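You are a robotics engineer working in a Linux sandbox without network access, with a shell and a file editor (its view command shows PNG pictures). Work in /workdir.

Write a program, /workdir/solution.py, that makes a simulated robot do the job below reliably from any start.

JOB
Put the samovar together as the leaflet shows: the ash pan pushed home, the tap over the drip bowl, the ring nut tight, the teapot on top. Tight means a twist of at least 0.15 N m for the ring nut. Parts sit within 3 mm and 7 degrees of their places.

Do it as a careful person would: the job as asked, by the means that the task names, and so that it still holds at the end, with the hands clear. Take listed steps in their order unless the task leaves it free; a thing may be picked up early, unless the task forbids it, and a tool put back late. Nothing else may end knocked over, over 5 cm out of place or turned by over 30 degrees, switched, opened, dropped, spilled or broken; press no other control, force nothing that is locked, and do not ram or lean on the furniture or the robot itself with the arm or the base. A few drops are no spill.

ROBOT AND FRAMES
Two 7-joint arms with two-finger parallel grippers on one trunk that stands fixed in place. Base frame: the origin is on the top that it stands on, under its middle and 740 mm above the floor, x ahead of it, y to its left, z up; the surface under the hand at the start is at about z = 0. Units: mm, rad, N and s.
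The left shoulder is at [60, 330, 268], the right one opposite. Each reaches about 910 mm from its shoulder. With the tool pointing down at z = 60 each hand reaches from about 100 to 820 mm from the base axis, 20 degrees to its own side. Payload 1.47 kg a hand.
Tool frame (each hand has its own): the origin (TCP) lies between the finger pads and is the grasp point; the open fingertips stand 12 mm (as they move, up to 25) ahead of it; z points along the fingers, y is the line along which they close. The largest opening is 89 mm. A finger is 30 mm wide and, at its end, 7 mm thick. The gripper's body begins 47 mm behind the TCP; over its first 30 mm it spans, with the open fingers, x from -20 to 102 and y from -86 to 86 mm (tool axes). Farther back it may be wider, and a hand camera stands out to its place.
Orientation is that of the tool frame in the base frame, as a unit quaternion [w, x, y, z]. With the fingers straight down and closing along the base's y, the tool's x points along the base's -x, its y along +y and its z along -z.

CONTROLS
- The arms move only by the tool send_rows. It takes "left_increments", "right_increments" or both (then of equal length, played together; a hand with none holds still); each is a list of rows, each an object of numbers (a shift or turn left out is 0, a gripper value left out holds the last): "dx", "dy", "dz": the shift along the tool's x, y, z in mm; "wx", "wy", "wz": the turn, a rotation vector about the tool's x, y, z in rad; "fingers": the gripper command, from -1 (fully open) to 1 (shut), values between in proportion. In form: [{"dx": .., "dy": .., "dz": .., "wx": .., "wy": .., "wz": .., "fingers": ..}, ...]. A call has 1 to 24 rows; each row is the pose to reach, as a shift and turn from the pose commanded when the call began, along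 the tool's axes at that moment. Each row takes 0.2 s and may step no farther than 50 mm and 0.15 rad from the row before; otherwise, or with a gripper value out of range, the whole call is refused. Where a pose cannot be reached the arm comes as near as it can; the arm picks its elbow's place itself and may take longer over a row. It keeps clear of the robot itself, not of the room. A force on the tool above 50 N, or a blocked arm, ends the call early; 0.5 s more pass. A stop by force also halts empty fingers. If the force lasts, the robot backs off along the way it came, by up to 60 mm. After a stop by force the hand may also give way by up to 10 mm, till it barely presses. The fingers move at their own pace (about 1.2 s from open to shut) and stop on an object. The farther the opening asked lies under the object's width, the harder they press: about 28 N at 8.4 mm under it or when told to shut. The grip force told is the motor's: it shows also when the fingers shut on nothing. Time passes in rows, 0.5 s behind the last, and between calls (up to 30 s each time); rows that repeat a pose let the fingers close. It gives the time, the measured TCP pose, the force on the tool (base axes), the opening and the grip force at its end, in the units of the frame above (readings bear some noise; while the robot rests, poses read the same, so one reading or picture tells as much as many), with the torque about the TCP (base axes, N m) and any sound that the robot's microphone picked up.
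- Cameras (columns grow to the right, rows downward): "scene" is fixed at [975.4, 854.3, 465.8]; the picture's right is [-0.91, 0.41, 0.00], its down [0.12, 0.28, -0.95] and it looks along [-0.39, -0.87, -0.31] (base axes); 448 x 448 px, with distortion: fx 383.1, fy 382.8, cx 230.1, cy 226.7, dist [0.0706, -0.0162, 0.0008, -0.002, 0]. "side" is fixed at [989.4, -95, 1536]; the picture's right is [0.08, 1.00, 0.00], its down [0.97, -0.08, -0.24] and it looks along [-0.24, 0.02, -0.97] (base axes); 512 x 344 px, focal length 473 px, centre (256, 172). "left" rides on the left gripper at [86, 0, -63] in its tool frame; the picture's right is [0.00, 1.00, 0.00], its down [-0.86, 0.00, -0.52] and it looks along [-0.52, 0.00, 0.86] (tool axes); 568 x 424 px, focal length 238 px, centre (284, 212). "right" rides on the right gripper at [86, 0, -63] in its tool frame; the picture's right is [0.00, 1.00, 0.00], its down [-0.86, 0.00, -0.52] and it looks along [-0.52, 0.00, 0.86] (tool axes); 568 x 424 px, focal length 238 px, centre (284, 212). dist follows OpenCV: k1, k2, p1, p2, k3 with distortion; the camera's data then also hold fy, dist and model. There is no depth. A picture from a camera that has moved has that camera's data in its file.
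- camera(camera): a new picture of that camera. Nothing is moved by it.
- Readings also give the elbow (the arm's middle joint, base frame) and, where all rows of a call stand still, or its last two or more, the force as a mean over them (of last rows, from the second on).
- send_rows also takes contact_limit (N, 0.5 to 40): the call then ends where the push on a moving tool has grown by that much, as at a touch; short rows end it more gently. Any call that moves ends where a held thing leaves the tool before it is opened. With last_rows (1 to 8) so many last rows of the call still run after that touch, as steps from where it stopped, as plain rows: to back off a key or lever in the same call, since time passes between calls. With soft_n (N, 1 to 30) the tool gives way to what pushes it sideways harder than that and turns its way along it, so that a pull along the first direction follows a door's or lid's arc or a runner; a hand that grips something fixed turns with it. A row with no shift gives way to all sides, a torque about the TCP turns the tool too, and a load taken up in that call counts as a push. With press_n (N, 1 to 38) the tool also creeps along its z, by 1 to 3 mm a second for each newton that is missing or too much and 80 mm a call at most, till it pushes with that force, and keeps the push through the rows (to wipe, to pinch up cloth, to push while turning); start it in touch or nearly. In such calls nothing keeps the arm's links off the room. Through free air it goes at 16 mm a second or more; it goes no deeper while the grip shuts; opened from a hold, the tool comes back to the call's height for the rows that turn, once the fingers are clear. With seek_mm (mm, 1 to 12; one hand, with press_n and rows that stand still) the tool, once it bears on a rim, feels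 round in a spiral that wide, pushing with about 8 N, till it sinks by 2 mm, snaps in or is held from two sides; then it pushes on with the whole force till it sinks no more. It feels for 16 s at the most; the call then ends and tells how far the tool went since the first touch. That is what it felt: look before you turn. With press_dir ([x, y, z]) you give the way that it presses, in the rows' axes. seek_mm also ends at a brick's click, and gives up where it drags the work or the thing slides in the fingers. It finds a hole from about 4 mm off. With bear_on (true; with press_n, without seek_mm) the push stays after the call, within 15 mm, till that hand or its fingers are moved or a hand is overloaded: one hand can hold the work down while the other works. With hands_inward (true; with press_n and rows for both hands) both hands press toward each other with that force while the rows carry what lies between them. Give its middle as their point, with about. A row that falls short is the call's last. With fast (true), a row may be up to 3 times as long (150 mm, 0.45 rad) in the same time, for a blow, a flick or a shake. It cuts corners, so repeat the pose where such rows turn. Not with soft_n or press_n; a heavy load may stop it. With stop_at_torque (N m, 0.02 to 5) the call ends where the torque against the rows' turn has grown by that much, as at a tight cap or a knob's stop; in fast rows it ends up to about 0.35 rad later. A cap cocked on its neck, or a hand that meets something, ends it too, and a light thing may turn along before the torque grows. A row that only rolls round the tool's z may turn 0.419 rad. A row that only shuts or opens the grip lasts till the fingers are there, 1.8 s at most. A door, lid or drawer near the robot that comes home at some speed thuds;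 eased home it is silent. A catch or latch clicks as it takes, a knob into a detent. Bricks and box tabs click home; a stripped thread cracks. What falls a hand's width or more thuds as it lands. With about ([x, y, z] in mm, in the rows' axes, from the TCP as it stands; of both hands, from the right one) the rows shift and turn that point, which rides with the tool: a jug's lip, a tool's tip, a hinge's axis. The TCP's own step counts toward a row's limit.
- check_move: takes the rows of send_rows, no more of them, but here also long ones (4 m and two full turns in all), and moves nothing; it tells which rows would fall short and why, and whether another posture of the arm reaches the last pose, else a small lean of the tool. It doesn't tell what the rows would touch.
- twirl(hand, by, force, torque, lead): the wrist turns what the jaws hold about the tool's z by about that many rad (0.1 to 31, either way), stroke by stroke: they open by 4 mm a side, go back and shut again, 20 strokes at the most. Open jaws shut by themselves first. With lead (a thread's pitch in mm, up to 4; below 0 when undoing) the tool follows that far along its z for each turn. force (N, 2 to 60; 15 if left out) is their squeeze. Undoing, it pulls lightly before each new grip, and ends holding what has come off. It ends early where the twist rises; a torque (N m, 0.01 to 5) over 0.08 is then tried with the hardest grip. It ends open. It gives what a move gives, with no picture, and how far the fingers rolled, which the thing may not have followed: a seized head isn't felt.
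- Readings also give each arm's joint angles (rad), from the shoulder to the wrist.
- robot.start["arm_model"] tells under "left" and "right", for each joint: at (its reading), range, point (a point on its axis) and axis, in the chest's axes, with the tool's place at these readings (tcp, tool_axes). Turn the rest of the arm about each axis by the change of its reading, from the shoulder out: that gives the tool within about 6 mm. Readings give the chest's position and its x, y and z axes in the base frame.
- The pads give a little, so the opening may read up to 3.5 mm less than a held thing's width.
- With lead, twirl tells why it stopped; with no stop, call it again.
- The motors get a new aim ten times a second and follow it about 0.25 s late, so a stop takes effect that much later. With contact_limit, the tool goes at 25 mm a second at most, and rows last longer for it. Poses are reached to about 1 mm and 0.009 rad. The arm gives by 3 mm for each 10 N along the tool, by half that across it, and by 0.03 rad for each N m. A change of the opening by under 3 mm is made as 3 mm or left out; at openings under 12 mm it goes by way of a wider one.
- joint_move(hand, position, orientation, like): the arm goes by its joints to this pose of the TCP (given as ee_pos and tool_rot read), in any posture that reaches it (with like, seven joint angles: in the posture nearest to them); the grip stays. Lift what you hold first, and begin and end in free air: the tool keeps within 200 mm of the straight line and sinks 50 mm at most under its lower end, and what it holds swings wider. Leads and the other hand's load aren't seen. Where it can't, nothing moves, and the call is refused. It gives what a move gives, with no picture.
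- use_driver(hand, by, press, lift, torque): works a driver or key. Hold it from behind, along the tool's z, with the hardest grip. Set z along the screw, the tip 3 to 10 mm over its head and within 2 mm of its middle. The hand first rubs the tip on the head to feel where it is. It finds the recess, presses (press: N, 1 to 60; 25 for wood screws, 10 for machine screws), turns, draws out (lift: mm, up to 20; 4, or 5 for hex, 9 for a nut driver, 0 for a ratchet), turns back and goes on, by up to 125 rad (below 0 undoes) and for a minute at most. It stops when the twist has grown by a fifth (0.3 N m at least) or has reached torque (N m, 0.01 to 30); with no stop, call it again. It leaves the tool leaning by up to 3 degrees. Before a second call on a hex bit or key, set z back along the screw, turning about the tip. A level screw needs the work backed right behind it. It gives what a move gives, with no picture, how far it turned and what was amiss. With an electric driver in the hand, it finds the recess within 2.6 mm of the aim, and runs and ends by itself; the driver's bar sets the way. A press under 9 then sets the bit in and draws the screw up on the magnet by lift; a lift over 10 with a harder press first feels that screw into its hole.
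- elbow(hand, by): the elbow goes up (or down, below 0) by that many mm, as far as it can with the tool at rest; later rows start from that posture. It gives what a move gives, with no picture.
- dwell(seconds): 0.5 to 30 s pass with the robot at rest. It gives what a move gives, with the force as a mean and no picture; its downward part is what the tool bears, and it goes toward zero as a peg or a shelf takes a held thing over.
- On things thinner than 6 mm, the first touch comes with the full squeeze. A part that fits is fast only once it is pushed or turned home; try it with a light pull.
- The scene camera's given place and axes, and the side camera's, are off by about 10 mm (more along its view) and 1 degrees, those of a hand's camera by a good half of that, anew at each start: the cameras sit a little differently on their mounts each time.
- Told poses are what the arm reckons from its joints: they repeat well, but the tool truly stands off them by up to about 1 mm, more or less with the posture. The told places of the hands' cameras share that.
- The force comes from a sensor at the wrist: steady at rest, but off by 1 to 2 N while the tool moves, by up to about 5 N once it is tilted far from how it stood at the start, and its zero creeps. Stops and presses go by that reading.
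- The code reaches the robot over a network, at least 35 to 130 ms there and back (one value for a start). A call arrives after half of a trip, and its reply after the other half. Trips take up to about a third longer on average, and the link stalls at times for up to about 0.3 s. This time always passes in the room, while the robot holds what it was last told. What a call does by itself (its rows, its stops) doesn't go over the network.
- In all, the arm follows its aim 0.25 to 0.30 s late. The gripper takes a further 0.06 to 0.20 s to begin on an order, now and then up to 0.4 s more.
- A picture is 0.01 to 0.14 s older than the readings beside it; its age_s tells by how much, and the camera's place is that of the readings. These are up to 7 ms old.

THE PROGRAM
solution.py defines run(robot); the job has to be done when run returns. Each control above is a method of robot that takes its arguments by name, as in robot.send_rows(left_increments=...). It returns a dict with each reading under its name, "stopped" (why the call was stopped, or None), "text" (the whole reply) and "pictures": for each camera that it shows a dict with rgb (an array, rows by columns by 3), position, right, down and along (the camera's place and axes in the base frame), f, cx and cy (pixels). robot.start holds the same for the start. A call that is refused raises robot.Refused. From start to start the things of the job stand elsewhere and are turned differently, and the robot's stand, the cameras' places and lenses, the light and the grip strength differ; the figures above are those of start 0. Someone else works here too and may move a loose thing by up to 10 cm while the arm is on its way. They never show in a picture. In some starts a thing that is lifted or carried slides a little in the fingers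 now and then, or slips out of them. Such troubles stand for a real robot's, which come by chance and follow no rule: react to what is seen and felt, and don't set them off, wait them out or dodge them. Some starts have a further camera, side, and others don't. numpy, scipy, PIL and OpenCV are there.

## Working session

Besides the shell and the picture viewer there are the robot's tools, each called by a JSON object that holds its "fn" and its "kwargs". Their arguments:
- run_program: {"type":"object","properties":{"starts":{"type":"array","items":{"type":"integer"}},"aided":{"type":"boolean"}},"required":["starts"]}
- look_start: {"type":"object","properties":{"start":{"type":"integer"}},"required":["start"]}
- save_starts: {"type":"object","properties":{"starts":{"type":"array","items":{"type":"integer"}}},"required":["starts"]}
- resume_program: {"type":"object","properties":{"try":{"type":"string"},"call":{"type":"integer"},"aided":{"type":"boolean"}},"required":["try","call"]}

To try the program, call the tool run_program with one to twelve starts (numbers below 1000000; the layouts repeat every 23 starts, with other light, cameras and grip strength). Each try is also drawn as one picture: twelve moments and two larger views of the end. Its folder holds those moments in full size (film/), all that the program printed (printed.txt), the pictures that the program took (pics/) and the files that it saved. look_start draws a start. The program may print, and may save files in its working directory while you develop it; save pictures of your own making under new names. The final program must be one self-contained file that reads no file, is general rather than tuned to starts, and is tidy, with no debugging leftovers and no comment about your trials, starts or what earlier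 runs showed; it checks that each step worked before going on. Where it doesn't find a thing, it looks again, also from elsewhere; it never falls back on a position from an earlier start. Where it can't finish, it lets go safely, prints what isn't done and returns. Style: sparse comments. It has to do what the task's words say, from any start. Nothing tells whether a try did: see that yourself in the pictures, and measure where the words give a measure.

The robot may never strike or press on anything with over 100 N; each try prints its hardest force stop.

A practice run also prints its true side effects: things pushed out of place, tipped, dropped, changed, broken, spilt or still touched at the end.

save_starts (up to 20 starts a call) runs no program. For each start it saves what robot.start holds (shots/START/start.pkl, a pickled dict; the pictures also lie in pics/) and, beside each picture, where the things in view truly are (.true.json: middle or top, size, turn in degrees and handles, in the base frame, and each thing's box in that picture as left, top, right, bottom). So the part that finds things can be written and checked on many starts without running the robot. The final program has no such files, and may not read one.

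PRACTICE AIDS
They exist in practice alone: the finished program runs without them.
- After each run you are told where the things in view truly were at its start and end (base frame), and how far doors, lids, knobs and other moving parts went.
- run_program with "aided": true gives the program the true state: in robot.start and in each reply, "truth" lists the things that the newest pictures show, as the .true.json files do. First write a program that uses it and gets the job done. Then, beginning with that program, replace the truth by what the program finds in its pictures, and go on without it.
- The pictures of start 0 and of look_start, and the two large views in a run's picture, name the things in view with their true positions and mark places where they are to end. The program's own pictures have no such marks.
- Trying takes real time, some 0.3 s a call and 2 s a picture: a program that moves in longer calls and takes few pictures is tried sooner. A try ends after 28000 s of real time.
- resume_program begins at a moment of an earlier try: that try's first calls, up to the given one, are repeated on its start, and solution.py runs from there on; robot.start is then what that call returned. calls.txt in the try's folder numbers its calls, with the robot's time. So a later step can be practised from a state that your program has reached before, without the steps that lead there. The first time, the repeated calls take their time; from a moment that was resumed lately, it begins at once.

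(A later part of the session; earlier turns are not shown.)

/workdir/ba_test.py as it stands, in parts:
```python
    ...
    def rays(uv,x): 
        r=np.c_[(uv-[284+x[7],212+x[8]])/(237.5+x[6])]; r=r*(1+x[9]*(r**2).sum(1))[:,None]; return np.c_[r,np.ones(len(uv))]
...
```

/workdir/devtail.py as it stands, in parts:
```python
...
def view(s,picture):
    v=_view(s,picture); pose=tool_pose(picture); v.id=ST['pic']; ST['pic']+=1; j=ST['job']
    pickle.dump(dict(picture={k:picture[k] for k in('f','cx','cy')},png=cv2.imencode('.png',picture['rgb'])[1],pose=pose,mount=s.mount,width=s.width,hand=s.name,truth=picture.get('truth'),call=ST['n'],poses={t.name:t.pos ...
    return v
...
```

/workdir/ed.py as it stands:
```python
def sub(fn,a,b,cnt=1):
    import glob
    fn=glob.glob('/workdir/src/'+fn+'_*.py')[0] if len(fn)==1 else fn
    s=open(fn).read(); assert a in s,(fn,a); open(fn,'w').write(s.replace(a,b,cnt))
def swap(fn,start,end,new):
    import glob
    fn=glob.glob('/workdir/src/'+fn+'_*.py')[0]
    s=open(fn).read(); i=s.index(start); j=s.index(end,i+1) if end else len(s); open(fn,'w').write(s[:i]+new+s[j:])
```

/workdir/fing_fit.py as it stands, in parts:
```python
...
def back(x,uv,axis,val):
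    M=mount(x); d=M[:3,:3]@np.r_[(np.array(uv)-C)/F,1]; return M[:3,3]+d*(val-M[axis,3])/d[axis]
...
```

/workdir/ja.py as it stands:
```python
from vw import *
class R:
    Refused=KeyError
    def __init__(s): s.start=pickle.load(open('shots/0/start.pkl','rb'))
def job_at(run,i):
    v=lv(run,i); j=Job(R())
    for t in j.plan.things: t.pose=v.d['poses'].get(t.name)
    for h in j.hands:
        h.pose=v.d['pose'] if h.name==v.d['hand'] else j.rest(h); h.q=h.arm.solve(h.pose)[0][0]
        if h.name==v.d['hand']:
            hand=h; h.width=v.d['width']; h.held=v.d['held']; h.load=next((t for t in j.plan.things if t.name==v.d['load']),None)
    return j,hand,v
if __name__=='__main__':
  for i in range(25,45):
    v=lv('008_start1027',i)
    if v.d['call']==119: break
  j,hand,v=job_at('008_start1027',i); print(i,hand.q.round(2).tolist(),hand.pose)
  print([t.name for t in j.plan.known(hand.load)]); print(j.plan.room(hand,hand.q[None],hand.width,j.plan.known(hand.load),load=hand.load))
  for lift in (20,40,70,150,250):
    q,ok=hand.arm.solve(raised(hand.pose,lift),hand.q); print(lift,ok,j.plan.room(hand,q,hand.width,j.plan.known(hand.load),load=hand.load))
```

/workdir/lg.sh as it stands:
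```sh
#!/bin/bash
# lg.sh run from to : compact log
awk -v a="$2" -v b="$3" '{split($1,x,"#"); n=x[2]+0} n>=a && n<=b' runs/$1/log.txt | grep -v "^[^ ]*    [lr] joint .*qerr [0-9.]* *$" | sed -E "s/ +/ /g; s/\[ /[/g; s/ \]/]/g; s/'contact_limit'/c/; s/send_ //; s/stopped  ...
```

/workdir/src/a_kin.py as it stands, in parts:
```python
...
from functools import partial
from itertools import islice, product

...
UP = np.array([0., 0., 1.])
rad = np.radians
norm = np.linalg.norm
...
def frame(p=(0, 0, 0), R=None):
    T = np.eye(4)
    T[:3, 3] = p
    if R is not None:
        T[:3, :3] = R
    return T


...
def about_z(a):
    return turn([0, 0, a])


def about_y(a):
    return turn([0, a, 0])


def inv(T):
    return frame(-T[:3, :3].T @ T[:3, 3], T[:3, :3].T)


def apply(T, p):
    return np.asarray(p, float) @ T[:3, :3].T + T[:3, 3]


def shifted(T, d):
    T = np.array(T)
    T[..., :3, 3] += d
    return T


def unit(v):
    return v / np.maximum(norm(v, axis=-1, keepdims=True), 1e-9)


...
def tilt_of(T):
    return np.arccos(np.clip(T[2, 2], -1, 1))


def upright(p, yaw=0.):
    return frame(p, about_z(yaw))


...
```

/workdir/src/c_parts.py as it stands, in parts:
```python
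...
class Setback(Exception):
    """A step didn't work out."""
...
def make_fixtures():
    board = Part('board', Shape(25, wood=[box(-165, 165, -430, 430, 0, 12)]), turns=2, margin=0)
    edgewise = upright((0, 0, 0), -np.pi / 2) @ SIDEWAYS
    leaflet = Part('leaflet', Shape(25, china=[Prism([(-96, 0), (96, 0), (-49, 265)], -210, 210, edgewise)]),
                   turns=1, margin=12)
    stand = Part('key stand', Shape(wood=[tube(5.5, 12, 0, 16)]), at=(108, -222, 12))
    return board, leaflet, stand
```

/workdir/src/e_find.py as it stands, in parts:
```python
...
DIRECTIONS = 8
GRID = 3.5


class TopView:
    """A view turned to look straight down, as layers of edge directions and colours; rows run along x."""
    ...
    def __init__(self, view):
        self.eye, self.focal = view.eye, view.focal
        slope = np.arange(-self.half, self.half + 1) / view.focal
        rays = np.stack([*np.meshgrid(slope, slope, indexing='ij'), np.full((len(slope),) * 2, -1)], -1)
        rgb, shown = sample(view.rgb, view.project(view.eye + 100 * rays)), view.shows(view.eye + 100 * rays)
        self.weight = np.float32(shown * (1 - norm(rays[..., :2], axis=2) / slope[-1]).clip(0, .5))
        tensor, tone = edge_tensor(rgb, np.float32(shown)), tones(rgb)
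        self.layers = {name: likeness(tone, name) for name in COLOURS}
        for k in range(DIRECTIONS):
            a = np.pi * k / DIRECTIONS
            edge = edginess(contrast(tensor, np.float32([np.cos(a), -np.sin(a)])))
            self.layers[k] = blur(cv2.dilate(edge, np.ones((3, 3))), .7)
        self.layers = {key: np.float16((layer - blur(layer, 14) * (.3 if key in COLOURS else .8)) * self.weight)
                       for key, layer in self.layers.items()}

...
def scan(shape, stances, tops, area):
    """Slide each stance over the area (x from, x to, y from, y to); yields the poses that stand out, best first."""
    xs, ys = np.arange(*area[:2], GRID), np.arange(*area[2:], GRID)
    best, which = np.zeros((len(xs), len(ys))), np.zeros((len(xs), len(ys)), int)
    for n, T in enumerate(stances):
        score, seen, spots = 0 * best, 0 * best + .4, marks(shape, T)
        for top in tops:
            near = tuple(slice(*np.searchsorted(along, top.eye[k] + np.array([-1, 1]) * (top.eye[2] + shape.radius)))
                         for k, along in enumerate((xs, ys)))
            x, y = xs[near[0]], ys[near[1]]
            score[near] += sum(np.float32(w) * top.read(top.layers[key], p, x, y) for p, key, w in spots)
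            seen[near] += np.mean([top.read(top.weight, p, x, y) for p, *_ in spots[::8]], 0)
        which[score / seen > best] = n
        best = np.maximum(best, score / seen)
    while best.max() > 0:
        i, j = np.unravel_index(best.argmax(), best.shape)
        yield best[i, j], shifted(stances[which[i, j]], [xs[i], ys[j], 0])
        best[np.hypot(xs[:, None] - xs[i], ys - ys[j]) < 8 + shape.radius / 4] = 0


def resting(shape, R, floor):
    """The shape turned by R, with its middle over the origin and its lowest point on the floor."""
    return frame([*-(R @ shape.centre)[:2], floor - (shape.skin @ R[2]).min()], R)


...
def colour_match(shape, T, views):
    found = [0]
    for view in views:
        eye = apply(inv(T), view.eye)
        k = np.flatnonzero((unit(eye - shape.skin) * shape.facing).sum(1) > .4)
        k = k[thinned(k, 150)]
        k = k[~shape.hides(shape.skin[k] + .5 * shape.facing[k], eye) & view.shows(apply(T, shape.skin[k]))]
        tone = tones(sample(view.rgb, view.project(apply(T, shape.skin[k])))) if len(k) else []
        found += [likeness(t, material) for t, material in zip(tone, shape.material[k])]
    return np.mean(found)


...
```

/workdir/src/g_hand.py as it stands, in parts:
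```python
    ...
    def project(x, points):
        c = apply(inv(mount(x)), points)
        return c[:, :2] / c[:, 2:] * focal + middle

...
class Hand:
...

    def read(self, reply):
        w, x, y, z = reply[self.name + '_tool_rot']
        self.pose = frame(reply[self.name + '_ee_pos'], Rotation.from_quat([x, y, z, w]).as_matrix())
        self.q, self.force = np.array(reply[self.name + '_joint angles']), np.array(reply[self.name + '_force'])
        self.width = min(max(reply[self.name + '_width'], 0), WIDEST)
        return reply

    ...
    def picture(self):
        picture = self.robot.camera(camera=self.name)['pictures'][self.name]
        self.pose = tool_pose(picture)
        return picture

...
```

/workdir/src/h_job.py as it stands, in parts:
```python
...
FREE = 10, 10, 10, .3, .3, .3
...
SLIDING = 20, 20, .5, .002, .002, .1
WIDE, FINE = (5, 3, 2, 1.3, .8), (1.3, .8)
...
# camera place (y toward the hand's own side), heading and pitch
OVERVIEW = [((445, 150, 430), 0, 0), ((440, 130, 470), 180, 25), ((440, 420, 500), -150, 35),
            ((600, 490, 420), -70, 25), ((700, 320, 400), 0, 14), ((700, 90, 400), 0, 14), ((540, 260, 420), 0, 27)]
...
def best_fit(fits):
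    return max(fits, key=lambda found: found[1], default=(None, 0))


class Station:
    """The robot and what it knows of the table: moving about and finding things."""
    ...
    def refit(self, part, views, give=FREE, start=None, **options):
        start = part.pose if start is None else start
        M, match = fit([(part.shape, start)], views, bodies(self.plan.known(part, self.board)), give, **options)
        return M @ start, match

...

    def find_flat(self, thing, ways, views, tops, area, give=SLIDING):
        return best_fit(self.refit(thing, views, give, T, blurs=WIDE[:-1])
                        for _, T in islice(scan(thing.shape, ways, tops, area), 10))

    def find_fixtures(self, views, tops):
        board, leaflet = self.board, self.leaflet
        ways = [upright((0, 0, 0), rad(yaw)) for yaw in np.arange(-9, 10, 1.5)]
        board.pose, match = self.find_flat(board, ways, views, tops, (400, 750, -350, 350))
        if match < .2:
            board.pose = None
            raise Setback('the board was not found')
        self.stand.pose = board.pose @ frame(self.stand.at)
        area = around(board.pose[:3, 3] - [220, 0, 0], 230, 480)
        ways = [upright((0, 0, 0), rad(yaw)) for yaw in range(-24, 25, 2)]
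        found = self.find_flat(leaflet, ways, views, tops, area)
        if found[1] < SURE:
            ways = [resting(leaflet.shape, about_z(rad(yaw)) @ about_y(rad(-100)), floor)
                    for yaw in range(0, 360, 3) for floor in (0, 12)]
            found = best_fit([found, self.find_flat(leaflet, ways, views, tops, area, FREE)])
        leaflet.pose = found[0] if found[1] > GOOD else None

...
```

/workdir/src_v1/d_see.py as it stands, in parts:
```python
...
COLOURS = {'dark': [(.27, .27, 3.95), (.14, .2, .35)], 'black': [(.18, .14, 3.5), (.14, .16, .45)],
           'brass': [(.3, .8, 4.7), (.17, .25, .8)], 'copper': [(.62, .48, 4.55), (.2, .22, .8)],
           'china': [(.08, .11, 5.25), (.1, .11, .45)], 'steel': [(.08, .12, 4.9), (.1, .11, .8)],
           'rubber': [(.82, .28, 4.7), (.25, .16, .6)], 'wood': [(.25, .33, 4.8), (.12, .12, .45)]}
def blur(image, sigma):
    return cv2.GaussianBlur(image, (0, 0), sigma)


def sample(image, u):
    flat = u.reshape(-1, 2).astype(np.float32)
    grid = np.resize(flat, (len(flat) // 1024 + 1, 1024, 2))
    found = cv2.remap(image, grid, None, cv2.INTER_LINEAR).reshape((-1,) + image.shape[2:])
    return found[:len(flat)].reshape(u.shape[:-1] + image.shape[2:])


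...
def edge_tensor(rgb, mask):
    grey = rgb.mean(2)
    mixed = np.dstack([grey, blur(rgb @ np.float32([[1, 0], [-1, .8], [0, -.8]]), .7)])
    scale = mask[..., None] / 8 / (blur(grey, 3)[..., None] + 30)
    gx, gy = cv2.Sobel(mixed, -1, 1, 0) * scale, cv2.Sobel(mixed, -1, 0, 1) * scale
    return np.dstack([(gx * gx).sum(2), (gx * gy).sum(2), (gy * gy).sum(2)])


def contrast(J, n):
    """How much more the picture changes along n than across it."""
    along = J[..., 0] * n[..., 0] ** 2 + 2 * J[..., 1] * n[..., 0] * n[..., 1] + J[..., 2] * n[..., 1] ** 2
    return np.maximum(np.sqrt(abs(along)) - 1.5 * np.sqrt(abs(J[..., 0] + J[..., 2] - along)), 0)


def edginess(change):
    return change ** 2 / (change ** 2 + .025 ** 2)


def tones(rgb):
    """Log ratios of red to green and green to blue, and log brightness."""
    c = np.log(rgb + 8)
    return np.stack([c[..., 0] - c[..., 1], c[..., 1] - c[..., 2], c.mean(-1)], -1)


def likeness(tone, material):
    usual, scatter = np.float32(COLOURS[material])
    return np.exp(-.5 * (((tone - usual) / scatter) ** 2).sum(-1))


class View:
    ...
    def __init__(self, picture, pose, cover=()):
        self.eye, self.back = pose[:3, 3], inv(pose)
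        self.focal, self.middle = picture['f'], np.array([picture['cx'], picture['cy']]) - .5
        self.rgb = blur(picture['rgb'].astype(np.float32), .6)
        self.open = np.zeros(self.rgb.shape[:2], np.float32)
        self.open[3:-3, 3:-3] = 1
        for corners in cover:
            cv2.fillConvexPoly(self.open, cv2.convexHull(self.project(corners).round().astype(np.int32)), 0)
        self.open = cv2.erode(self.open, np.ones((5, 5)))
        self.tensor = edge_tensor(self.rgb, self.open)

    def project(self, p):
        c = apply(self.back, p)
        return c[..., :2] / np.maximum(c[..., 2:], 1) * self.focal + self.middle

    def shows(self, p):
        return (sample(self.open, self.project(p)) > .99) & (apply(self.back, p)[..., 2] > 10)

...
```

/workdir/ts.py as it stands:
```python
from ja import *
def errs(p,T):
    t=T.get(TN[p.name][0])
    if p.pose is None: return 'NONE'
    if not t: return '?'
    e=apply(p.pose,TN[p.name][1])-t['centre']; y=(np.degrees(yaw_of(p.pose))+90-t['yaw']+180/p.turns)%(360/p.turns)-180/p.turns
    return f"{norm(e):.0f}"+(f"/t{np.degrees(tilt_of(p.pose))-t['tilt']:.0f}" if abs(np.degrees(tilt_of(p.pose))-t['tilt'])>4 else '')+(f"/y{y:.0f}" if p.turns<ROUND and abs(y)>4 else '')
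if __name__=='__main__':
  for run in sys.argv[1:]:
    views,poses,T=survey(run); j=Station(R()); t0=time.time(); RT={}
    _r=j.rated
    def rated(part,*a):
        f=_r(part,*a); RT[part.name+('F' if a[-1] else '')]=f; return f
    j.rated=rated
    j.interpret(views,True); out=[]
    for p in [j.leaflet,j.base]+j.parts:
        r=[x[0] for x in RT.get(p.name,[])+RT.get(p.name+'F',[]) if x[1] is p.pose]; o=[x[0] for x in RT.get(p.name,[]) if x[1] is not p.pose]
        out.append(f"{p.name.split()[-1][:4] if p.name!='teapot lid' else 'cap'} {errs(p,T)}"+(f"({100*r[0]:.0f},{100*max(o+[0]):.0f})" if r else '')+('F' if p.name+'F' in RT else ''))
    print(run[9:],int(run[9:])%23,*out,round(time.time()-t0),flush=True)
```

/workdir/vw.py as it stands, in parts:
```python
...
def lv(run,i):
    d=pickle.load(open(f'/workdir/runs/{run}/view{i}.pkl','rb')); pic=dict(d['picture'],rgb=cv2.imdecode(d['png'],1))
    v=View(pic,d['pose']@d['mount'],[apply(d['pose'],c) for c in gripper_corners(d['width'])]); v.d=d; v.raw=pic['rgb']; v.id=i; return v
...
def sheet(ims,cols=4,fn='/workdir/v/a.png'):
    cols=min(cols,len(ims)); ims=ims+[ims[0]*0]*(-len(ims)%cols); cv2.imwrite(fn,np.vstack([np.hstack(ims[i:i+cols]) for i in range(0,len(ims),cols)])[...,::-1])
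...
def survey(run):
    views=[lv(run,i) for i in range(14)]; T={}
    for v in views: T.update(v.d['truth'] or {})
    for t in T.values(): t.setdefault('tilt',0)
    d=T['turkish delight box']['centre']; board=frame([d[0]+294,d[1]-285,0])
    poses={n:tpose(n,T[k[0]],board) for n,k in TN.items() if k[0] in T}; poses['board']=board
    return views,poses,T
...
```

```bash
cd /workdir; python3 - <<'E'
from ed import *
swap('d',"        self.rgb = blur(picture","    def project(self, p):",'''        self.rgb, rgb = picture['rgb'], blur(picture['rgb'].astype(np.float32), .6)
        self.open = np.zeros(rgb.shape[:2], np.uint8)
        self.open[3:-3, 3:-3] = 255
        for corners in cover:
            cv2.fillConvexPoly(self.open, cv2.convexHull(self.project(corners).round().astype(np.int32)), 0)
        self.open = cv2.erode(self.open, np.ones((5, 5)))
        self.tensor = edge_tensor(rgb, self.open > 0)

    def colours(self, p):
        return sample(blur(self.rgb.astype(np.float32), .6), self.project(p))

''')
sub('d',"(sample(self.open, self.project(p)) > .99)","(sample(self.open, self.project(p)) == 255)")
sub('d',"scale = mask[..., None] / 8 / (blur(grey, 3)[..., None] + 30)","scale = (mask / (8 * blur(grey, 3) + 240))[..., None]")
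swap('e',"        rgb, shown = sample(view.rgb","    def read(",'''        rgb, shown = view.colours(view.eye + 100 * rays), view.shows(view.eye + 100 * rays)
        weight = np.float32(shown * (1 - norm(rays[..., :2], axis=2) / slope[-1]).clip(0, .5))
        tensor, tone = edge_tensor(rgb, shown), tones(rgb)

        def packed(layer, levelled):
            return np.int8(np.round(BYTE * weight * (layer - levelled * blur(layer, 14))))

        self.weight = np.int8(BYTE * weight)
        self.layers = {name: packed(likeness(tone, name), .3) for name in COLOURS}
        for k in range(DIRECTIONS):
            a = np.pi * k / DIRECTIONS
            edge = edginess(contrast(tensor, np.float32([np.cos(a), -np.sin(a)])))
            self.layers[k] = packed(blur(cv2.dilate(edge, np.ones((3, 3))), .7), .8)

''')
sub('e',"GRID = 3.5\n","GRID = 3.5\nBYTE = 250\n")
sub('e',"0 * best + .4, marks","0 * best + .4 * BYTE, marks")
sub('e',"tone = tones(sample(view.rgb, view.project(apply(T, shape.skin[k])))) if len(k) else []","tone = tones(view.colours(apply(T, shape.skin[k]))) if len(k) else []")
s=open('vw.py').read()
s=s.replace("    views=[lv(run,i) for i in range(14)]; T={}","    views=[lv(run,i) for i in range(14 if run<'010' else 16)]; T={}")
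s=s.replace("    d=T['turkish delight box']['centre']; board","    d=T['turkish delight box']['centre']; board")
open('vw.py','w').write(s)
E
cat > t3.py <<'E'
from ts import *
for run in sys.argv[1:]:
    views,poses,T=survey(run); j=Station(R()); j.unseen.pose=None; p=j.leaflet; tops=[TopView(v) for v in views]; t=T['samovar leaflet']; b=poses['board'][:3,3]
    X=poses['leaflet'] if t['tilt']<5 else frame(np.array(t['centre'])-(Rm:=about_z(rad(t['yaw']-90))@about_y(rad(-101)))@[0,0,132.5],Rm)
    print(run,'true',round(j.refit(p,views,FREE,X,blurs=WIDE[:-1])[1],2),[round(j.refit(p,[v],(1,1,1,.001,.001,.001),X,blurs=(2,1.3))[1],2).item() for v in views[8:]])
    for ways,give in (([upright((0,0,0),rad(a)) for a in range(-24,25,2)],SLIDING),([resting(p.shape,about_z(rad(yaw))@about_y(rad(-100)),z) for yaw in range(0,360,3) for z in (0,12)],FREE)):
      out=[]
      for s,x in islice(scan(p.shape,ways,tops,(b[0]-450,b[0],b[1]-480,b[1]+480)),6): y,m=j.refit(p,views,give,x,blurs=WIDE[:-1]); out.append(f"{s:.2f}/{m:.2f}/{norm(apply(y,(0,0,132.5))-t['centre']):.0f}")
      print('  ',*out,flush=True)
E
export OMP_NUM_THREADS=1 OPENBLAS_NUM_THREADS=1; python3 t3.py 010_start2077 010_start2079 > o1.txt 2>&1 & python3 t3.py 010_start2080 010_start2084 > o2.txt 2>&1; wait; cat o1.txt o2.txt
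```

```text
010_start2077 true 0.47 [0.51, 0.32, 0.31, 0.53, 0.57, 0.28, 0.17, 0.36]
   0.41/0.19/74 0.41/0.32/90 0.40/0.45/4 0.39/0.26/116 0.37/0.27/219 0.37/0.13/97
   0.68/0.30/82 0.66/0.38/328 0.65/0.31/192 0.59/0.38/410 0.57/0.31/64 0.54/0.22/117
010_start2079 true 0.4 [0.38, 0.36, 0.39, 0.4, 0.31, 0.41, 0.2, 0.36]
   0.34/0.14/133 0.32/0.19/74 0.30/0.13/108 0.29/0.12/216 0.29/0.12/90 0.29/0.16/136
   0.44/0.27/789 0.42/0.11/20 0.41/0.28/788 0.41/0.21/332 0.40/0.13/100 0.40/0.07/174
010_start2080 true 0.5 [0.41, 0.51, 0.49, 0.36, 0.3, 0.34, 0.12, 0.4]
   0.43/0.33/168 0.42/0.30/47 0.42/0.14/95 0.41/0.29/87 0.40/0.33/329 0.39/0.22/84
   0.71/0.33/174 0.64/0.32/239 0.63/0.36/331 0.60/0.25/95 0.57/0.34/413 0.56/0.36/54
010_start2084 true 0.48 [0.5, 0.48, 0.38, 0.41, 0.36, 0.26, 0.36, 0.38]
   0.43/0.30/90 0.40/0.25/79 0.39/0.47/4 0.35/0.20/188 0.35/0.29/96 0.35/0.18/256
   0.59/0.34/75 0.55/0.27/113 0.54/0.24/110 0.51/0.32/179 0.50/0.31/237 0.47/0.35/333
```

```bash
cd /workdir; python3 - <<'E'
from ed import *
sub('a',"from itertools import islice, product","from itertools import combinations, islice, product")
sub('d','''    def shows(self, p):''','''    def features(self):
        """Sight lines to distinctive spots, and what these look like."""
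        spots, looks = cv2.SIFT_create(900, contrastThreshold=.015).detectAndCompute(self.rgb[..., 1], self.open)
        u = (np.reshape([spot.pt for spot in spots], (-1, 2)) - self.middle) / self.focal
        return unit(np.c_[u, np.ones(len(u))] @ self.back[:3, :3]), looks

    def shows(self, p):''')
s=open('src/e_find.py').read()
s+='''

def matched_points(views):
    """Spots that two views show alike, placed where their sight lines cross."""
    found = [np.zeros((0, 3))]
    for (a, rays_a, looks_a), (b, rays_b, looks_b) in combinations([(v.eye, *v.features()) for v in views], 2):
        if 90 < norm(a - b) < 500 and min(len(rays_a), len(rays_b)) > 5:
            pairs = cv2.BFMatcher(crossCheck=True).match(looks_a, looks_b)
            r, s = rays_a[[m.queryIdx for m in pairs]], rays_b[[m.trainIdx for m in pairs]]
            n = np.cross(r, s)
            reach = (np.cross(b - a, s) * n).sum(1) / ((n * n).sum(1) + 1e-9)
            found.append((a + reach[:, None] * r)[(abs(unit(n) @ (b - a)) < 3) & (norm(n, axis=1) > .2) & (reach > 0)])
    return np.concatenate(found)


def sloping_sheet(points):
    """The middle and the upward normal of the sloping plane that holds the most points, or None."""
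    points = points[(abs(points[:, 2] - 155) < 125) & (abs(points[:, :2] - [450, 0]) < [450, 800]).all(1)]
    if len(points) < 25:
        return None
    a, b, c = points[np.random.default_rng(0).integers(len(points), size=(3, 4000))]
    n = unit(np.cross(b - a, c - a))
    held = max((p, (abs((points - p) @ m) < 4) & (norm(points - p, axis=1) < 330) & (.3 < abs(m[2]) < .95)).__getitem__(1)
               for p, m in zip(a, n), key=np.sum)
'''
E
cat > t3.py <<'E'
from ts import *
def matched_points(views):
    found = [np.zeros((0, 3))]
    for (a, rays_a, looks_a), (b, rays_b, looks_b) in combinations([(v.eye, *v.features()) for v in views], 2):
        if 90 < norm(a - b) < 500 and min(len(rays_a), len(rays_b)) > 5:
            pairs = cv2.BFMatcher(crossCheck=True).match(looks_a, looks_b)
            r, s = rays_a[[m.queryIdx for m in pairs]], rays_b[[m.trainIdx for m in pairs]]
            n = np.cross(r, s)
            reach = (np.cross(b - a, s) * n).sum(1) / ((n * n).sum(1) + 1e-9)
            found.append((a + reach[:, None] * r)[(abs(unit(n) @ (b - a)) < 3) & (norm(n, axis=1) > .2) & (reach > 0)])
    return np.concatenate(found)
for run in sys.argv[1:]:
    views,poses,T=survey(run); t=T['samovar leaflet']; t0=time.time()
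    points=matched_points(views)
    points = points[(abs(points[:, 2] - 155) < 125) & (abs(points[:, :2] - [450, 0]) < [450, 800]).all(1)]
    a, b, c = points[np.random.default_rng(0).integers(len(points), size=(3, 4000))]
    held=max(((abs((points-p)@m)<4)&(norm(points-p,axis=1)<330) for p,m in zip(a,unit(np.cross(b-a,c-a))) if .3<abs(m[2])<.95),key=np.sum)
    q=points[held]; n=np.linalg.svd(q-q.mean(0),full_matrices=False)[2][2]; n*=np.sign(n[2]); h=unit(np.cross(UP,n)); c=np.array(t['centre'])
    print(run,len(points),held.sum(),'slope %.1f yaw %.1f'%(np.degrees(np.arccos(n[2])),np.degrees(np.arctan2(n[1],n[0]))),t['yaw']-90,t['tilt'],'lat',np.percentile((q-c)@h,[0,3,50,97,100]),'z',np.percentile(q[:,2],[0,100]),round(time.time()-t0,1))
E
export OMP_NUM_THREADS=1 OPENBLAS_NUM_THREADS=1; python3 t3.py $(ls runs | grep ^010) 009_start1014 009_start1021
```

```text
010_start2070 1453 1180 slope 60.0 yaw 5.2 5.0 0 lat [-199.6 -161.3   75.2  172.2  190.6] z [ 30.3 261.1] 1.4
010_start2071 1130 829 slope 60.2 yaw -5.0 -5.0 0 lat [-193.8 -161.9   71.3  172.3  240.9] z [ 30.1 259. ] 1.1
010_start2073 1023 724 slope 60.2 yaw 5.1 5.0 0 lat [-211.7 -160.7   77.1  174.3  197. ] z [ 30.6 260.4] 1.1
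010_start2075 1180 955 slope 60.0 yaw 7.5 8.0 0 lat [-197.3 -172.9   -0.1  169.7  185. ] z [ 30.3 259.9] 1.2
010_start2077 1103 830 slope 59.8 yaw -10.0 -10.0 0 lat [-198.  -153.9   80.8  171.4  196.2] z [ 30.8 261.7] 1.2
010_start2079 238 49 slope 20.2 yaw -82.2 -8.0 101 lat [126.1 129.4 242.1 379.8 380.5] z [ 30.3 143.3] 1.1
010_start2080 822 532 slope 59.3 yaw -0.5 0.0 0 lat [-175.2 -150.5  107.5  172.8  179. ] z [ 30.9 247. ] 1.2
010_start2084 1273 962 slope 59.9 yaw -0.7 0.0 0 lat [-196.2 -163.5   81.8  172.8  188.6] z [ 30.3 256.6] 1.2
010_start2088 1762 1417 slope 60.0 yaw 0.3 0.0 0 lat [-197.4 -160.4   81.9  173.8  199.2] z [ 30.3 260. ] 1.3
010_start2089 781 500 slope 60.3 yaw -1.9 -1.0 0 lat [-193.9 -130.6   90.4  172.7  206.6] z [ 31.5 261.4] 1.3
010_start2090 1177 887 slope 59.7 yaw 3.0 3.0 0 lat [-196.  -160.7   81.4  172.2  190.7] z [ 30.  258.6] 1.3
010_start2092 1106 818 slope 60.2 yaw 10.5 10.0 0 lat [-196.3 -163.5   92.3  171.5  197.6] z [ 30.1 261.8] 1.3
009_start1014 544 348 slope 48.0 yaw -132.9 49.0 108 lat [-183.6 -168.7  -31.3  185.9  204.9] z [ 30.5 226. ] 1.0
009_start1021 312 87 slope 40.9 yaw 171.5 -8.0 101 lat [-188.9 -173.9 -108.8   60.4   68.9] z [ 31.1 214.2] 0.9
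```

```bash
cd /workdir; sed -i 's/if .3<abs(m\[2\])<.95/if .35<abs(m[2])<.85/' t3.py; cat >> t3.py <<'E'
    if t['tilt']<5:
        l=apply(inv(poses['leaflet']),q); k=np.polyfit(l[:,2],l[:,0],1); print('   x at z=0,265',np.polyval(k,[0,265]))
ims=[cv2.resize(views[i].raw,None,fx=.54,fy=.54,interpolation=cv2.INTER_AREA) for i in range(8,16)]; sheet(ims,4)
E
export OMP_NUM_THREADS=1 OPENBLAS_NUM_THREADS=1; python3 t3.py 010_start2070 010_start2075 010_start2088 010_start2079
```

```text
010_start2070 1453 1180 slope 60.0 yaw 5.2 5.0 0 lat [-199.6 -161.3   75.2  172.2  190.6] z [ 30.3 261.1] 1.3
   x at z=0,265 [100.1 -52.1]
010_start2075 1180 955 slope 60.0 yaw 7.5 8.0 0 lat [-197.3 -172.9   -0.1  169.7  185. ] z [ 30.3 259.9] 1.2
   x at z=0,265 [101.4 -52.2]
010_start2088 1762 1417 slope 60.0 yaw 0.3 0.0 0 lat [-197.4 -160.4   81.9  173.8  199.2] z [ 30.3 260. ] 1.2
   x at z=0,265 [ 99.3 -52.9]
010_start2079 238 45 slope 33.7 yaw 169.8 -8.0 101 lat [-762.2 -580.9 -494.5 -189.9 -189.7] z [ 35.4 151.1] 1.1
```

View /workdir/v/a.png

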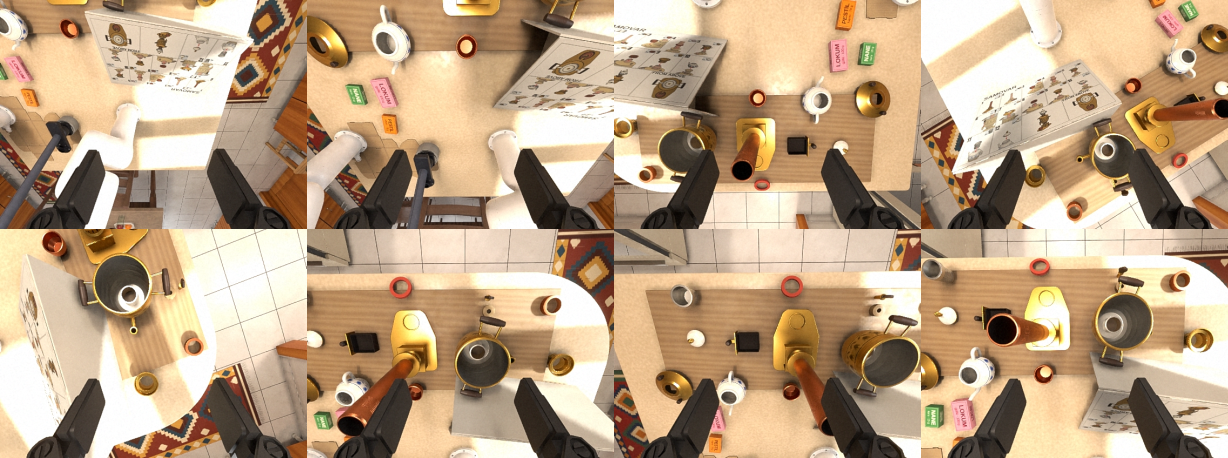

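```bash
cd /workdir; python3 - <<'E'
from ed import *
s=open('src/e_find.py').read()
s+='''

def matched_points(views):
    """Spots that two views show alike, placed where their sight lines cross."""
    found = [np.zeros((0, 3))]
    for (a, rays_a, looks_a), (b, rays_b, looks_b) in combinations([(v.eye, *v.features()) for v in views], 2):
        if 90 < norm(a - b) < 500 and min(len(rays_a), len(rays_b)) > 5:
            pairs = cv2.BFMatcher(crossCheck=True).match(looks_a, looks_b)
            r, s = rays_a[[m.queryIdx for m in pairs]], rays_b[[m.trainIdx for m in pairs]]
            n = np.cross(r, s)
            reach = (np.cross(b - a, s) * n).sum(1) / ((n * n).sum(1) + 1e-9)
            found.append((a + reach[:, None] * r)[(abs(unit(n) @ (b - a)) < 3) & (norm(n, axis=1) > .2) & (reach > 0)])
    return np.concatenate(found)


def sloping_sheets(points):
    """The points and the upward normal of each sloping plane over the table, the fullest first."""
    points = points[(abs(points - [450, 0, 155]) < [450, 800, 125]).all(1)]
    points = points[np.unique(points // 8, axis=0, return_index=True)[1]]
    while len(points) > 15:
        a, b, c = points[np.random.default_rng(0).integers(len(points), size=(3, 6000))]
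        on = [(abs((points - p) @ n) < 4) & (norm(points - p, axis=1) < 330) & (.35 < abs(n[2]) < .85)
              for p, n in zip(a, unit(np.cross(b - a, c - a)))]
        on = max(on, key=np.sum)
        if on.sum() < 10:
            return
        n = np.linalg.svd(points[on] - points[on].mean(0), full_matrices=False)[2][2]
        yield points[on], n * np.sign(n[2])
        points = points[~on]


def leaflet_poses(shape, points, normal):
    """Poses, standing or on its back, that put the leaflet's face into the plane of the points."""
    standing = normal[2] < .6
    R = about_z(np.arctan2(normal[1], normal[0]) + (0 if standing else np.pi))
    R = R @ about_y(np.arccos(normal[2]) * (1 if standing else -1) - rad(60))
    lateral, slope = R[:, 1], np.cross(normal, R[:, 1])
    middle = points.mean(0) + lateral * np.mean(np.percentile((points - points.mean(0)) @ lateral, [2, 98]))
    T = frame(middle - R @ [20, 0, 132], R)
    T = shifted(T, slope / slope[2] * ((0 if standing else 6) - apply(T, shape.skin)[:, 2].min() + 5))
    return [shifted(T, d * lateral) for d in range(-90, 91, 18)]
'''
open('src/e_find.py','w').write(s)
swap('h',"    def find_flat","    def rated",'''    def find_fixtures(self, views, tops):
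        board, leaflet = self.board, self.leaflet
        ways = [upright((0, 0, 0), rad(yaw)) for yaw in np.arange(-9, 10, 1.5)]
        T, match = best_fit(self.refit(board, views, SLIDING, T, blurs=WIDE[:-1])
                            for _, T in islice(scan(board.shape, ways, tops, (400, 750, -350, 350)), 4))
        if match < .2:
            raise Setback('the board was not found')
        board.pose, self.stand.pose = T, T @ frame(self.stand.at)
        for sheet in islice(sloping_sheets(matched_points(views)), 3):
            T, match = best_fit(self.refit(leaflet, views, (8, 8, 5, .03, .03, .03), T, blurs=WIDE[:-1])
                                for T in leaflet_poses(leaflet.shape, *sheet))
            if match > .35 or len(sheet[0]) > 80:
                leaflet.pose = T
                break

''')
sub('c',"(-49, 265)","(-55, 265)")
sub('h',"((445, 150, 430), 0, 0)","((330, 300, 570), 0, 14)")
E
cat > t3.py <<'E'
from ts import *
for run in sys.argv[1:]:
    views,poses,T=survey(run); t=T['samovar leaflet']; t0=time.time(); j=Station(R()); j.unseen.pose=None; p=j.leaflet; out=[]
    for sheet_ in islice(sloping_sheets(matched_points(views)),3):
        P_=leaflet_poses(p.shape,*sheet_)
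        y,m=best_fit(j.refit(p,views,(8,8,5,.03,.03,.03),x,blurs=WIDE[:-1]) for x in P_)
        out.append(f"n{len(sheet_[0])} m{m:.2f} {apply(P_[5],(0,0,132.5))-t['centre']} -> {apply(y,(0,0,132.5))-t['centre']} t{np.degrees(tilt_of(y)):.0f}")
        if m>.35: break
    print(run,*out,round(time.time()-t0,1),flush=True)
E
export OMP_NUM_THREADS=1 OPENBLAS_NUM_THREADS=1; python3 t3.py 010_start207{0,5,7,9} 009_start1014 > o1.txt 2>&1 &  python3 t3.py 010_start208{0,4,8,9} 009_start1021 > o2.txt 2>&1; wait; cat o1.txt o2.txt
```

```text
010_start2070 n397 m0.47 [1.7 2.3 4.6] -> [-0.6 -0.1  0. ] t1 3.6
010_start2075 n320 m0.49 [ 2.8 -2.3  4.5] -> [0.5 0.1 0.9] t1 3.4
010_start2077 n291 m0.46 [1.7 3.4 4.9] -> [0.3 0.3 1. ] t1 3.2
010_start2079 n33 m0.41 [ 6.4 10.7  8.5] -> [-0.3 -0.5  1.5] t102 3.4
009_start1014 n206 m0.57 [  2.6 -14.7  -5.5] -> [-0.6 -1.5 -0.1] t109 3.1
010_start2080 n244 m0.50 [-1.7  3.5  5.7] -> [-0.5 -1.  -0.1] t1 3.2
010_start2084 n305 m0.47 [-0.9  3.6  4.6] -> [-2.7  0.  -2.7] t1 3.3
010_start2088 n407 m0.50 [0.7 7.2 4.7] -> [-0.6  1.   0.2] t1 3.2
010_start2089 n214 m0.50 [1.8 4.4 5.1] -> [0.1 0.2 0.5] t1 3.1
009_start1021 n69 m0.50 [10.5 56.8  8.6] -> [-1.5 -0.6  3.1] t101 2.9
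```

```bash
cd /workdir; ./lg.sh 010_start2070 74 140 200 | grep -v "fit ash\|send_ \[0 0 0\]\| \[0 0 0\] at" | awk 'NR<30 || NR>62' | head -70
```

```text
206s#74 sight m=0.38 [1.4 -2.9 0.1] yaw -0.0 err [1.1 -1.6 0.5] tilt 0.2/0 yaw 0.4
220s#75 l [4. 2.4 -0.] {c: 5} at [552.1 62.2 58.6] F [0.1 -0.8 0.1] w 15.7 26.2 
222s#76 l [-70.9 -1. 11.1] {c: 6} at [552.7 54.5 58.6] F [0.2 -0.3 -1.] w 15.7 26.3 STOP3 the force on the tool cha 
224s#77 l [6.8 -1.3 -0.9] at [550.5 61.5 58.1] F [-0.1 -0.1 -0.4] w 15.7 25.7 
224s#78 sight m=0.40 [1.6 -3.1 0.1] yaw 0.0 err [1.3 -1.7 0.5] tilt 0.2/0 yaw 0.4
255s#79 l [-2.5 -2.8 0.4] {c: 5} at [547.4 58.9 57.9] F [0.2 -0.2 -1.1] w 15.7 26.6 
261s#80 l [-70.7 -0.6 9.4] {c: 6} at [548.1 54.4 57.7] F [0.2 0.1 -0.6] w 15.7 26.1 STOP2 the force on the tool cha 
264s#81 l [4. -0.9 -1.5] at [547.1 58.4 58.9] F [0.2 -0.3 -1.1] w 15.7 26.6 
264s#82 sight m=0.39 [1.3 -3. 0.1] yaw -0.0 err [0.9 -1.7 0.5] tilt 0.2/0 yaw 0.4
297s#83 l [-1.1 5.6 0.6] {c: 5} at [552.5 56.8 58.7] F [-0.2 -0.5 -0.2] w 15.7 26.1 
303s#84 l [-70.3 -1.8 9.5] {c: 6} at [552.7 52.5 58.4] F [0.1 -0.5 -0.8] w 15.7 25.8 STOP2 the force on the tool cha 
305s#85 l [4.3 -0.3 -0.6] at [552.1 56.5 58.7] F [0. -0.2 -1.3] w 15.7 26.5 
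305s#86 sight m=0.41 [1.3 -2.8 0.1] yaw -0.1 err [0.9 -1.5 0.5] tilt 0.2/0 yaw 0.3
326s#87 l [5.3 -1.9 -0.3] {c: 5} at [549.8 62.4 58.5] F [0.1 -0.6 -1.4] w 15.7 26.4 
327s#88 l [-71.5 -1.8 9.7] {c: 6} at [550.4 52.8 58.5] F [-0.1 -0.2 -1.3] w 15.7 25.9 STOP3 the force on the tool cha 
330s#89 l [8.4 -1.1 -1.] at [548.3 61.4 58.2] F [0.5 -0.4 -0.5] w 15.7 26.6 
330s#90 sight m=0.41 [1.7 -3.1 0.1] yaw 0.0 err [1.4 -1.7 0.5] tilt 0.2/0 yaw 0.4
365s#91 l [-6.3 0.6 0.2] {c: 5} at [549.1 54.5 58.5] F [0. 0.1 -0.3] w 15.7 25.8 
375s#92 l [-70.4 -2.2 7.1] {c: 6} at [549.7 51.8 58.8] F [0.1 0. -1.2] w 15.7 26.5 STOP2 the force on the tool cha 
385s#93 l [3. -1. -0.3] at [547.9 54.5 58.7] F [0.2 0. -1.1] w 15.7 26.1 
385s#94 sight m=0.40 [1.5 -2.7 0.1] yaw -0.0 err [1.2 -0.4 0.5] tilt 0.2/0 yaw 0.3
420s#95 l [4.9 6.1 -0.6] {c: 5} at [554.1 59.9 58.8] F [-0.1 0. -0.6] w 15.7 26.4 
426s#96 l [-71.1 -1.4 8.5] {c: 6} at [555.4 49.1 58.5] F [0.8 0.2 -0.5] w 15.7 26.3 STOP3 the force on the tool cha 
435s#97 l [10.1 -1.9 -1.6] at [552.5 58.7 59.1] F [0. -0.3 -1.3] w 15.7 27.0 
435s#98 sight m=0.39 [1.7 -3.1 0.1] yaw -0.0 err [1.3 -0.8 0.5] tilt 0.2/0 yaw 0.4
466s#99 l [0.6 -5.5 0.7] {c: 5} at [546.4 59.6 58.1] F [0.1 -0.2 -0.7] w 15.7 26.6 
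478s#100 l [-71.4 -0.9 7.5] {c: 6} at [547.1 52.8 58.3] F [0.3 0.3 -1.] w 15.0 26.5 STOP3 the force on the tool cha 
482s#101 l [5.9 -0.6 -1.4] at [545.6 58.4 59.4] F [0.1 -0.3 -1.] w 15.0 26.9 
482s#102 sight m=0.41 [1.6 -3.2 0.1] yaw -0.0 err [1.3 -0.9 0.5] tilt 0.2/0 yaw -0.6
```

```bash
cd /workdir; ./lg.sh 010_start2070 36 62 200 | cut -c1-170| head -42; ./lg.sh 010_start2070 100 150 200 | grep -v "\[0 0 0\] at" | cut -c1-150 | head -40
```

```text
81s#36 inspect ash pan left 
93s#40 settle ash pan [16, 17] m=0.65 [595.4 70.2 12.6] err [0.4 -0.1 0.6] tilt 0.0/0 yaw 0.1
101s#42 l [0 0 0] at [595.1 148.9 118.9] F [0.4 0. -0.2] w 34.3 0.1 
101s#43 settle ash pan [16, 17, 18] m=0.66 [595.3 70.2 13.] err [0.3 -0.1 1.] tilt 0.1/0 yaw -0.0
101s#43 fit ash pan [18] m=0.75 [594.9 69.9 12.7] err [-0.1 -0.5 0.9] tilt 0.5/0 yaw -0.4
101s#43 grasp ash pan left 
114s#44 l [0.6 0.6 35.] {c: 8} at [595.5 143.9 84.5] F [0. 0. -0.4] w 34.3 0.2 
116s#45 l [-0.5 -0.2 34.8] {c: 6} at [595.3 138.1 49.6] F [0.1 0. -0.3] w 34.3 0.1 
119s#46 l [0 0 0] at [595.6 138.1 49.8] F [0.4 0. 0.] w 15.7 26.0 
121s#47 l [-2.3 0.1 -14.8] at [595.4 138.2 64.8] F [0.1 -0.1 -1.2] w 15.7 26.4 
122s#48 l [-7. 0.2 -44.4] at [595.6 138. 110.5] F [0.1 -0.1 -1.2] w 15.7 26.2 
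122s#49 fit ash pan [19] m=0.67 [595.6 70.4 73.7] err [0.4 -0.1 0.9] tilt 1.1/0 yaw -0.3
122s#49 insert left 
128s#51 l [-0.4 0.3 -0.4] {c: 8} at [548.7 65. 78.6] F [0.5 -0.1 -0.9] w 15.7 26.2 
128s#52 fit ash pan [20] m=0.70 [548.8 -3.2 42.2] err [0.7 0.5 1.2] tilt 0.2/1 yaw -0.3
128s#52 sight m=0.49 [1.5 -2.5 0.1] yaw -0.0 err [0.3 -1.2 0.5] tilt 0.2/0 yaw 0.4
136s#53 l [1. 1.9 14.3] {c: 8} at [550.2 64.7 64.2] F [0.4 -0.2 -1.] w 15.7 26.8 
136s#54 fit ash pan [21] m=0.61 [550.9 -3.8 28.2] err [0.2 -0. 1.2] tilt 1.9/1 yaw -0.6
136s#54 sight m=0.43 [-0.4 -1.4 -0.] yaw -0.2 err [-1.9 -0.2 0.4] tilt 0.2/0 yaw 0.2
136s#54 feed left 
138s#55 l [1.2 -1.2 5.9] {c: 5} at [549.2 64.1 58.3] F [0.1 0.3 -0.3] w 15.7 26.8 
143s#56 l [-69.7 -0.4 11.8] {c: 6} at [549.6 62.1 58.1] F [-0.1 -0.2 -0.8] w 15.7 26.1 STOP2 the force on the tool cha 
145s#57 l [2.2 -1.3 -0.8] at [547.5 65.1 58.8] F [0.4 -0.2 -1.4] w 15.7 26.2 
145s#58 fit ash pan [22] m=0.69 [547. -3.4 21.9] err [2.1 -0.9 1.] tilt 1.5/2 yaw 2.0
145s#58 sight m=0.43 [1.8 -3.1 0.1] yaw 0.0 err [0.6 -1.7 0.5] tilt 0.2/0 yaw 0.4
157s#59 l [-2.7 3. 0.8] {c: 5} at [550.4 61.9 58.6] F [0.1 -0.1 -1.3] w 15.7 26.0 
158s#60 l [-70.3 0.3 12.1] {c: 6} at [551.4 60.3 58.4] F [0. -0.1 -1.1] w 15.7 27.1 STOP2 the force on the tool cha 
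159s#61 l [1.2 -1.5 -0.7] at [549.1 61.8 59.1] F [0.1 0.1 -1.1] w 15.7 26.4 
159s#62 fit ash pan [23] m=0.68 [548.6 -6.5 22.9] err [4.3 -0.8 0.9] tilt 1.1/1 yaw 4.9
159s#62 sight m=0.42 [1.6 -2.9 0.1] yaw -0.0 err [0.3 -1.5 0.5] tilt 0.2/0 yaw 0.4
478s#100 l [-71.4 -0.9 7.5] {c: 6} at [547.1 52.8 58.3] F [0.3 0.3 -1.] w 15.0 26.5 STOP3 the force on the tool cha 
482s#101 l [5.9 -0.6 -1.4] at [545.6 58.4 59.4] F [0.1 -0.3 -1.] w 15.0 26.9 
482s#102 fit ash pan [33] m=0.42 [545.4 -5.7 23.] err [18.2 -5. 0.9] tilt 0.4/2 yaw 25.3
482s#102 sight m=0.41 [1.6 -3.2 0.1] yaw -0.0 err [1.3 -0.9 0.5] tilt 0.2/0 yaw -0.6
494s#103 l [-2.5 -0.7 -21.8] at [546.2 59. 81.1] F [-0.3 0. -1.6] w 15.0 26.5 
494s#103 SETBACK feed the ash pan will not go in
494s#103 mount ash pan 
494s#103 put_away left 
494s#103 set_down left 
545s#106 fit ash pan [34] m=0.51 [611.8 75.7 30.5] err [4.2 18.6 5.6] tilt 3.7/11 yaw 26.3
578s#107 l [1.4 0.6 15.5] {c: 6} at [550.9 76.2 55.2] F [-0.1 -0.3 0.5] w 15.0 26.7 
589s#108 l [1.9 0.1 12.1] {c: 5} at [551.3 75.4 49.6] F [0.7 -0.6 0.9] w 15.7 26.5 STOP4 the force on the tool cha 
613s#110 l [0. -0. -25.] at [546.9 76.9 73.4] F [-0.2 -0.3 0.1] w 24.8 0.1 
619s#111 l [0. -0.1 -45.] at [539.6 78.5 118.2] F [-0.2 -0.2 0.] w 24.8 0.0 
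619s#111 fetch ash pan 
619s#111 inspect ash pan left 
665s#115 settle ash pan [35, 36] m=0.22 [614.6 64. 13.5] err [3.4 9.5 0.9] tilt 9.4/0 yaw 11.8
665s#115 SETBACK inspect the ash pan is not where it was
665s#115 mount ash pan 
665s#115 search ash pan 
732s#121 find ash pan [608.9 49.1 12.1] tilt 0 err [-0.1 0.3 0.1] tilt 0.0/0 yaw 0.1
732s#121 fetch ash pan 
738s#122 inspect ash pan right 
744s#127 settle ash pan [40, 41] m=0.66 [607.6 50.5 10.7] err [-1.4 1.8 -1.3] tilt 0.0/0 yaw 0.3
748s#130 settle ash pan [40, 41, 42] m=0.67 [607.6 50.6 10.9] err [-1.4 1.8 -1.] tilt 0.1/0 yaw 0.4
748s#130 fit ash pan [42] m=0.72 [607.5 50.6 10.8] err [-1.4 1.8 -1.1] tilt 0.5/0 yaw 0.3
748s#130 grasp ash pan right 
750s#131 r [-0.4 -0.9 35.4] {c: 8} at [545.5 82.8 82.9] F [0.4 -0.1 0.1] w 34.3 0.0 
753s#132 r [0.4 0.9 34.7] {c: 6} at [553.3 78. 49.3] F [0.2 -0.2 0.5] w 34.3 0.1 
756s#134 r [-3.9 0. -14.5] at [552.8 78.2 64.4] F [0.2 0. -0.7] w 15.7 26.2 
758s#135 r [-11.6 0.1 -43.5] at [552.7 77.8 109.5] F [0.4 -0.1 -0.8] w 15.7 26.4 
758s#136 fit ash pan [43] m=0.67 [608.4 50.5 71.5] err [-0.5 1.8 -0.4] tilt 0.4/0 yaw -0.0
758s#136 insert right 
758s#136 SETBACK insert no clear way for the arm
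758s#136 mount ash pan 
758s#136 put_away right 
758s#136 set_down right 
773s#140 fit ash pan [44] m=0.65 [554.3 95.8 32.8] err [-1.8 1.4 -1.2] tilt 0.5/1 yaw 1.1
775s#141 r [4.2 -0.2 13.5] {c: 6} at [522.8 40.9 56.8] F [0.1 0.1 -0.7] w 15.7 26.4 
776s#142 r [2.8 0.7 12.1] {c: 5} at [523.4 42.3 49.2] F [-0.1 0. 0.3] w 15.7 26.0 STOP5 the force on the tool cha 
```

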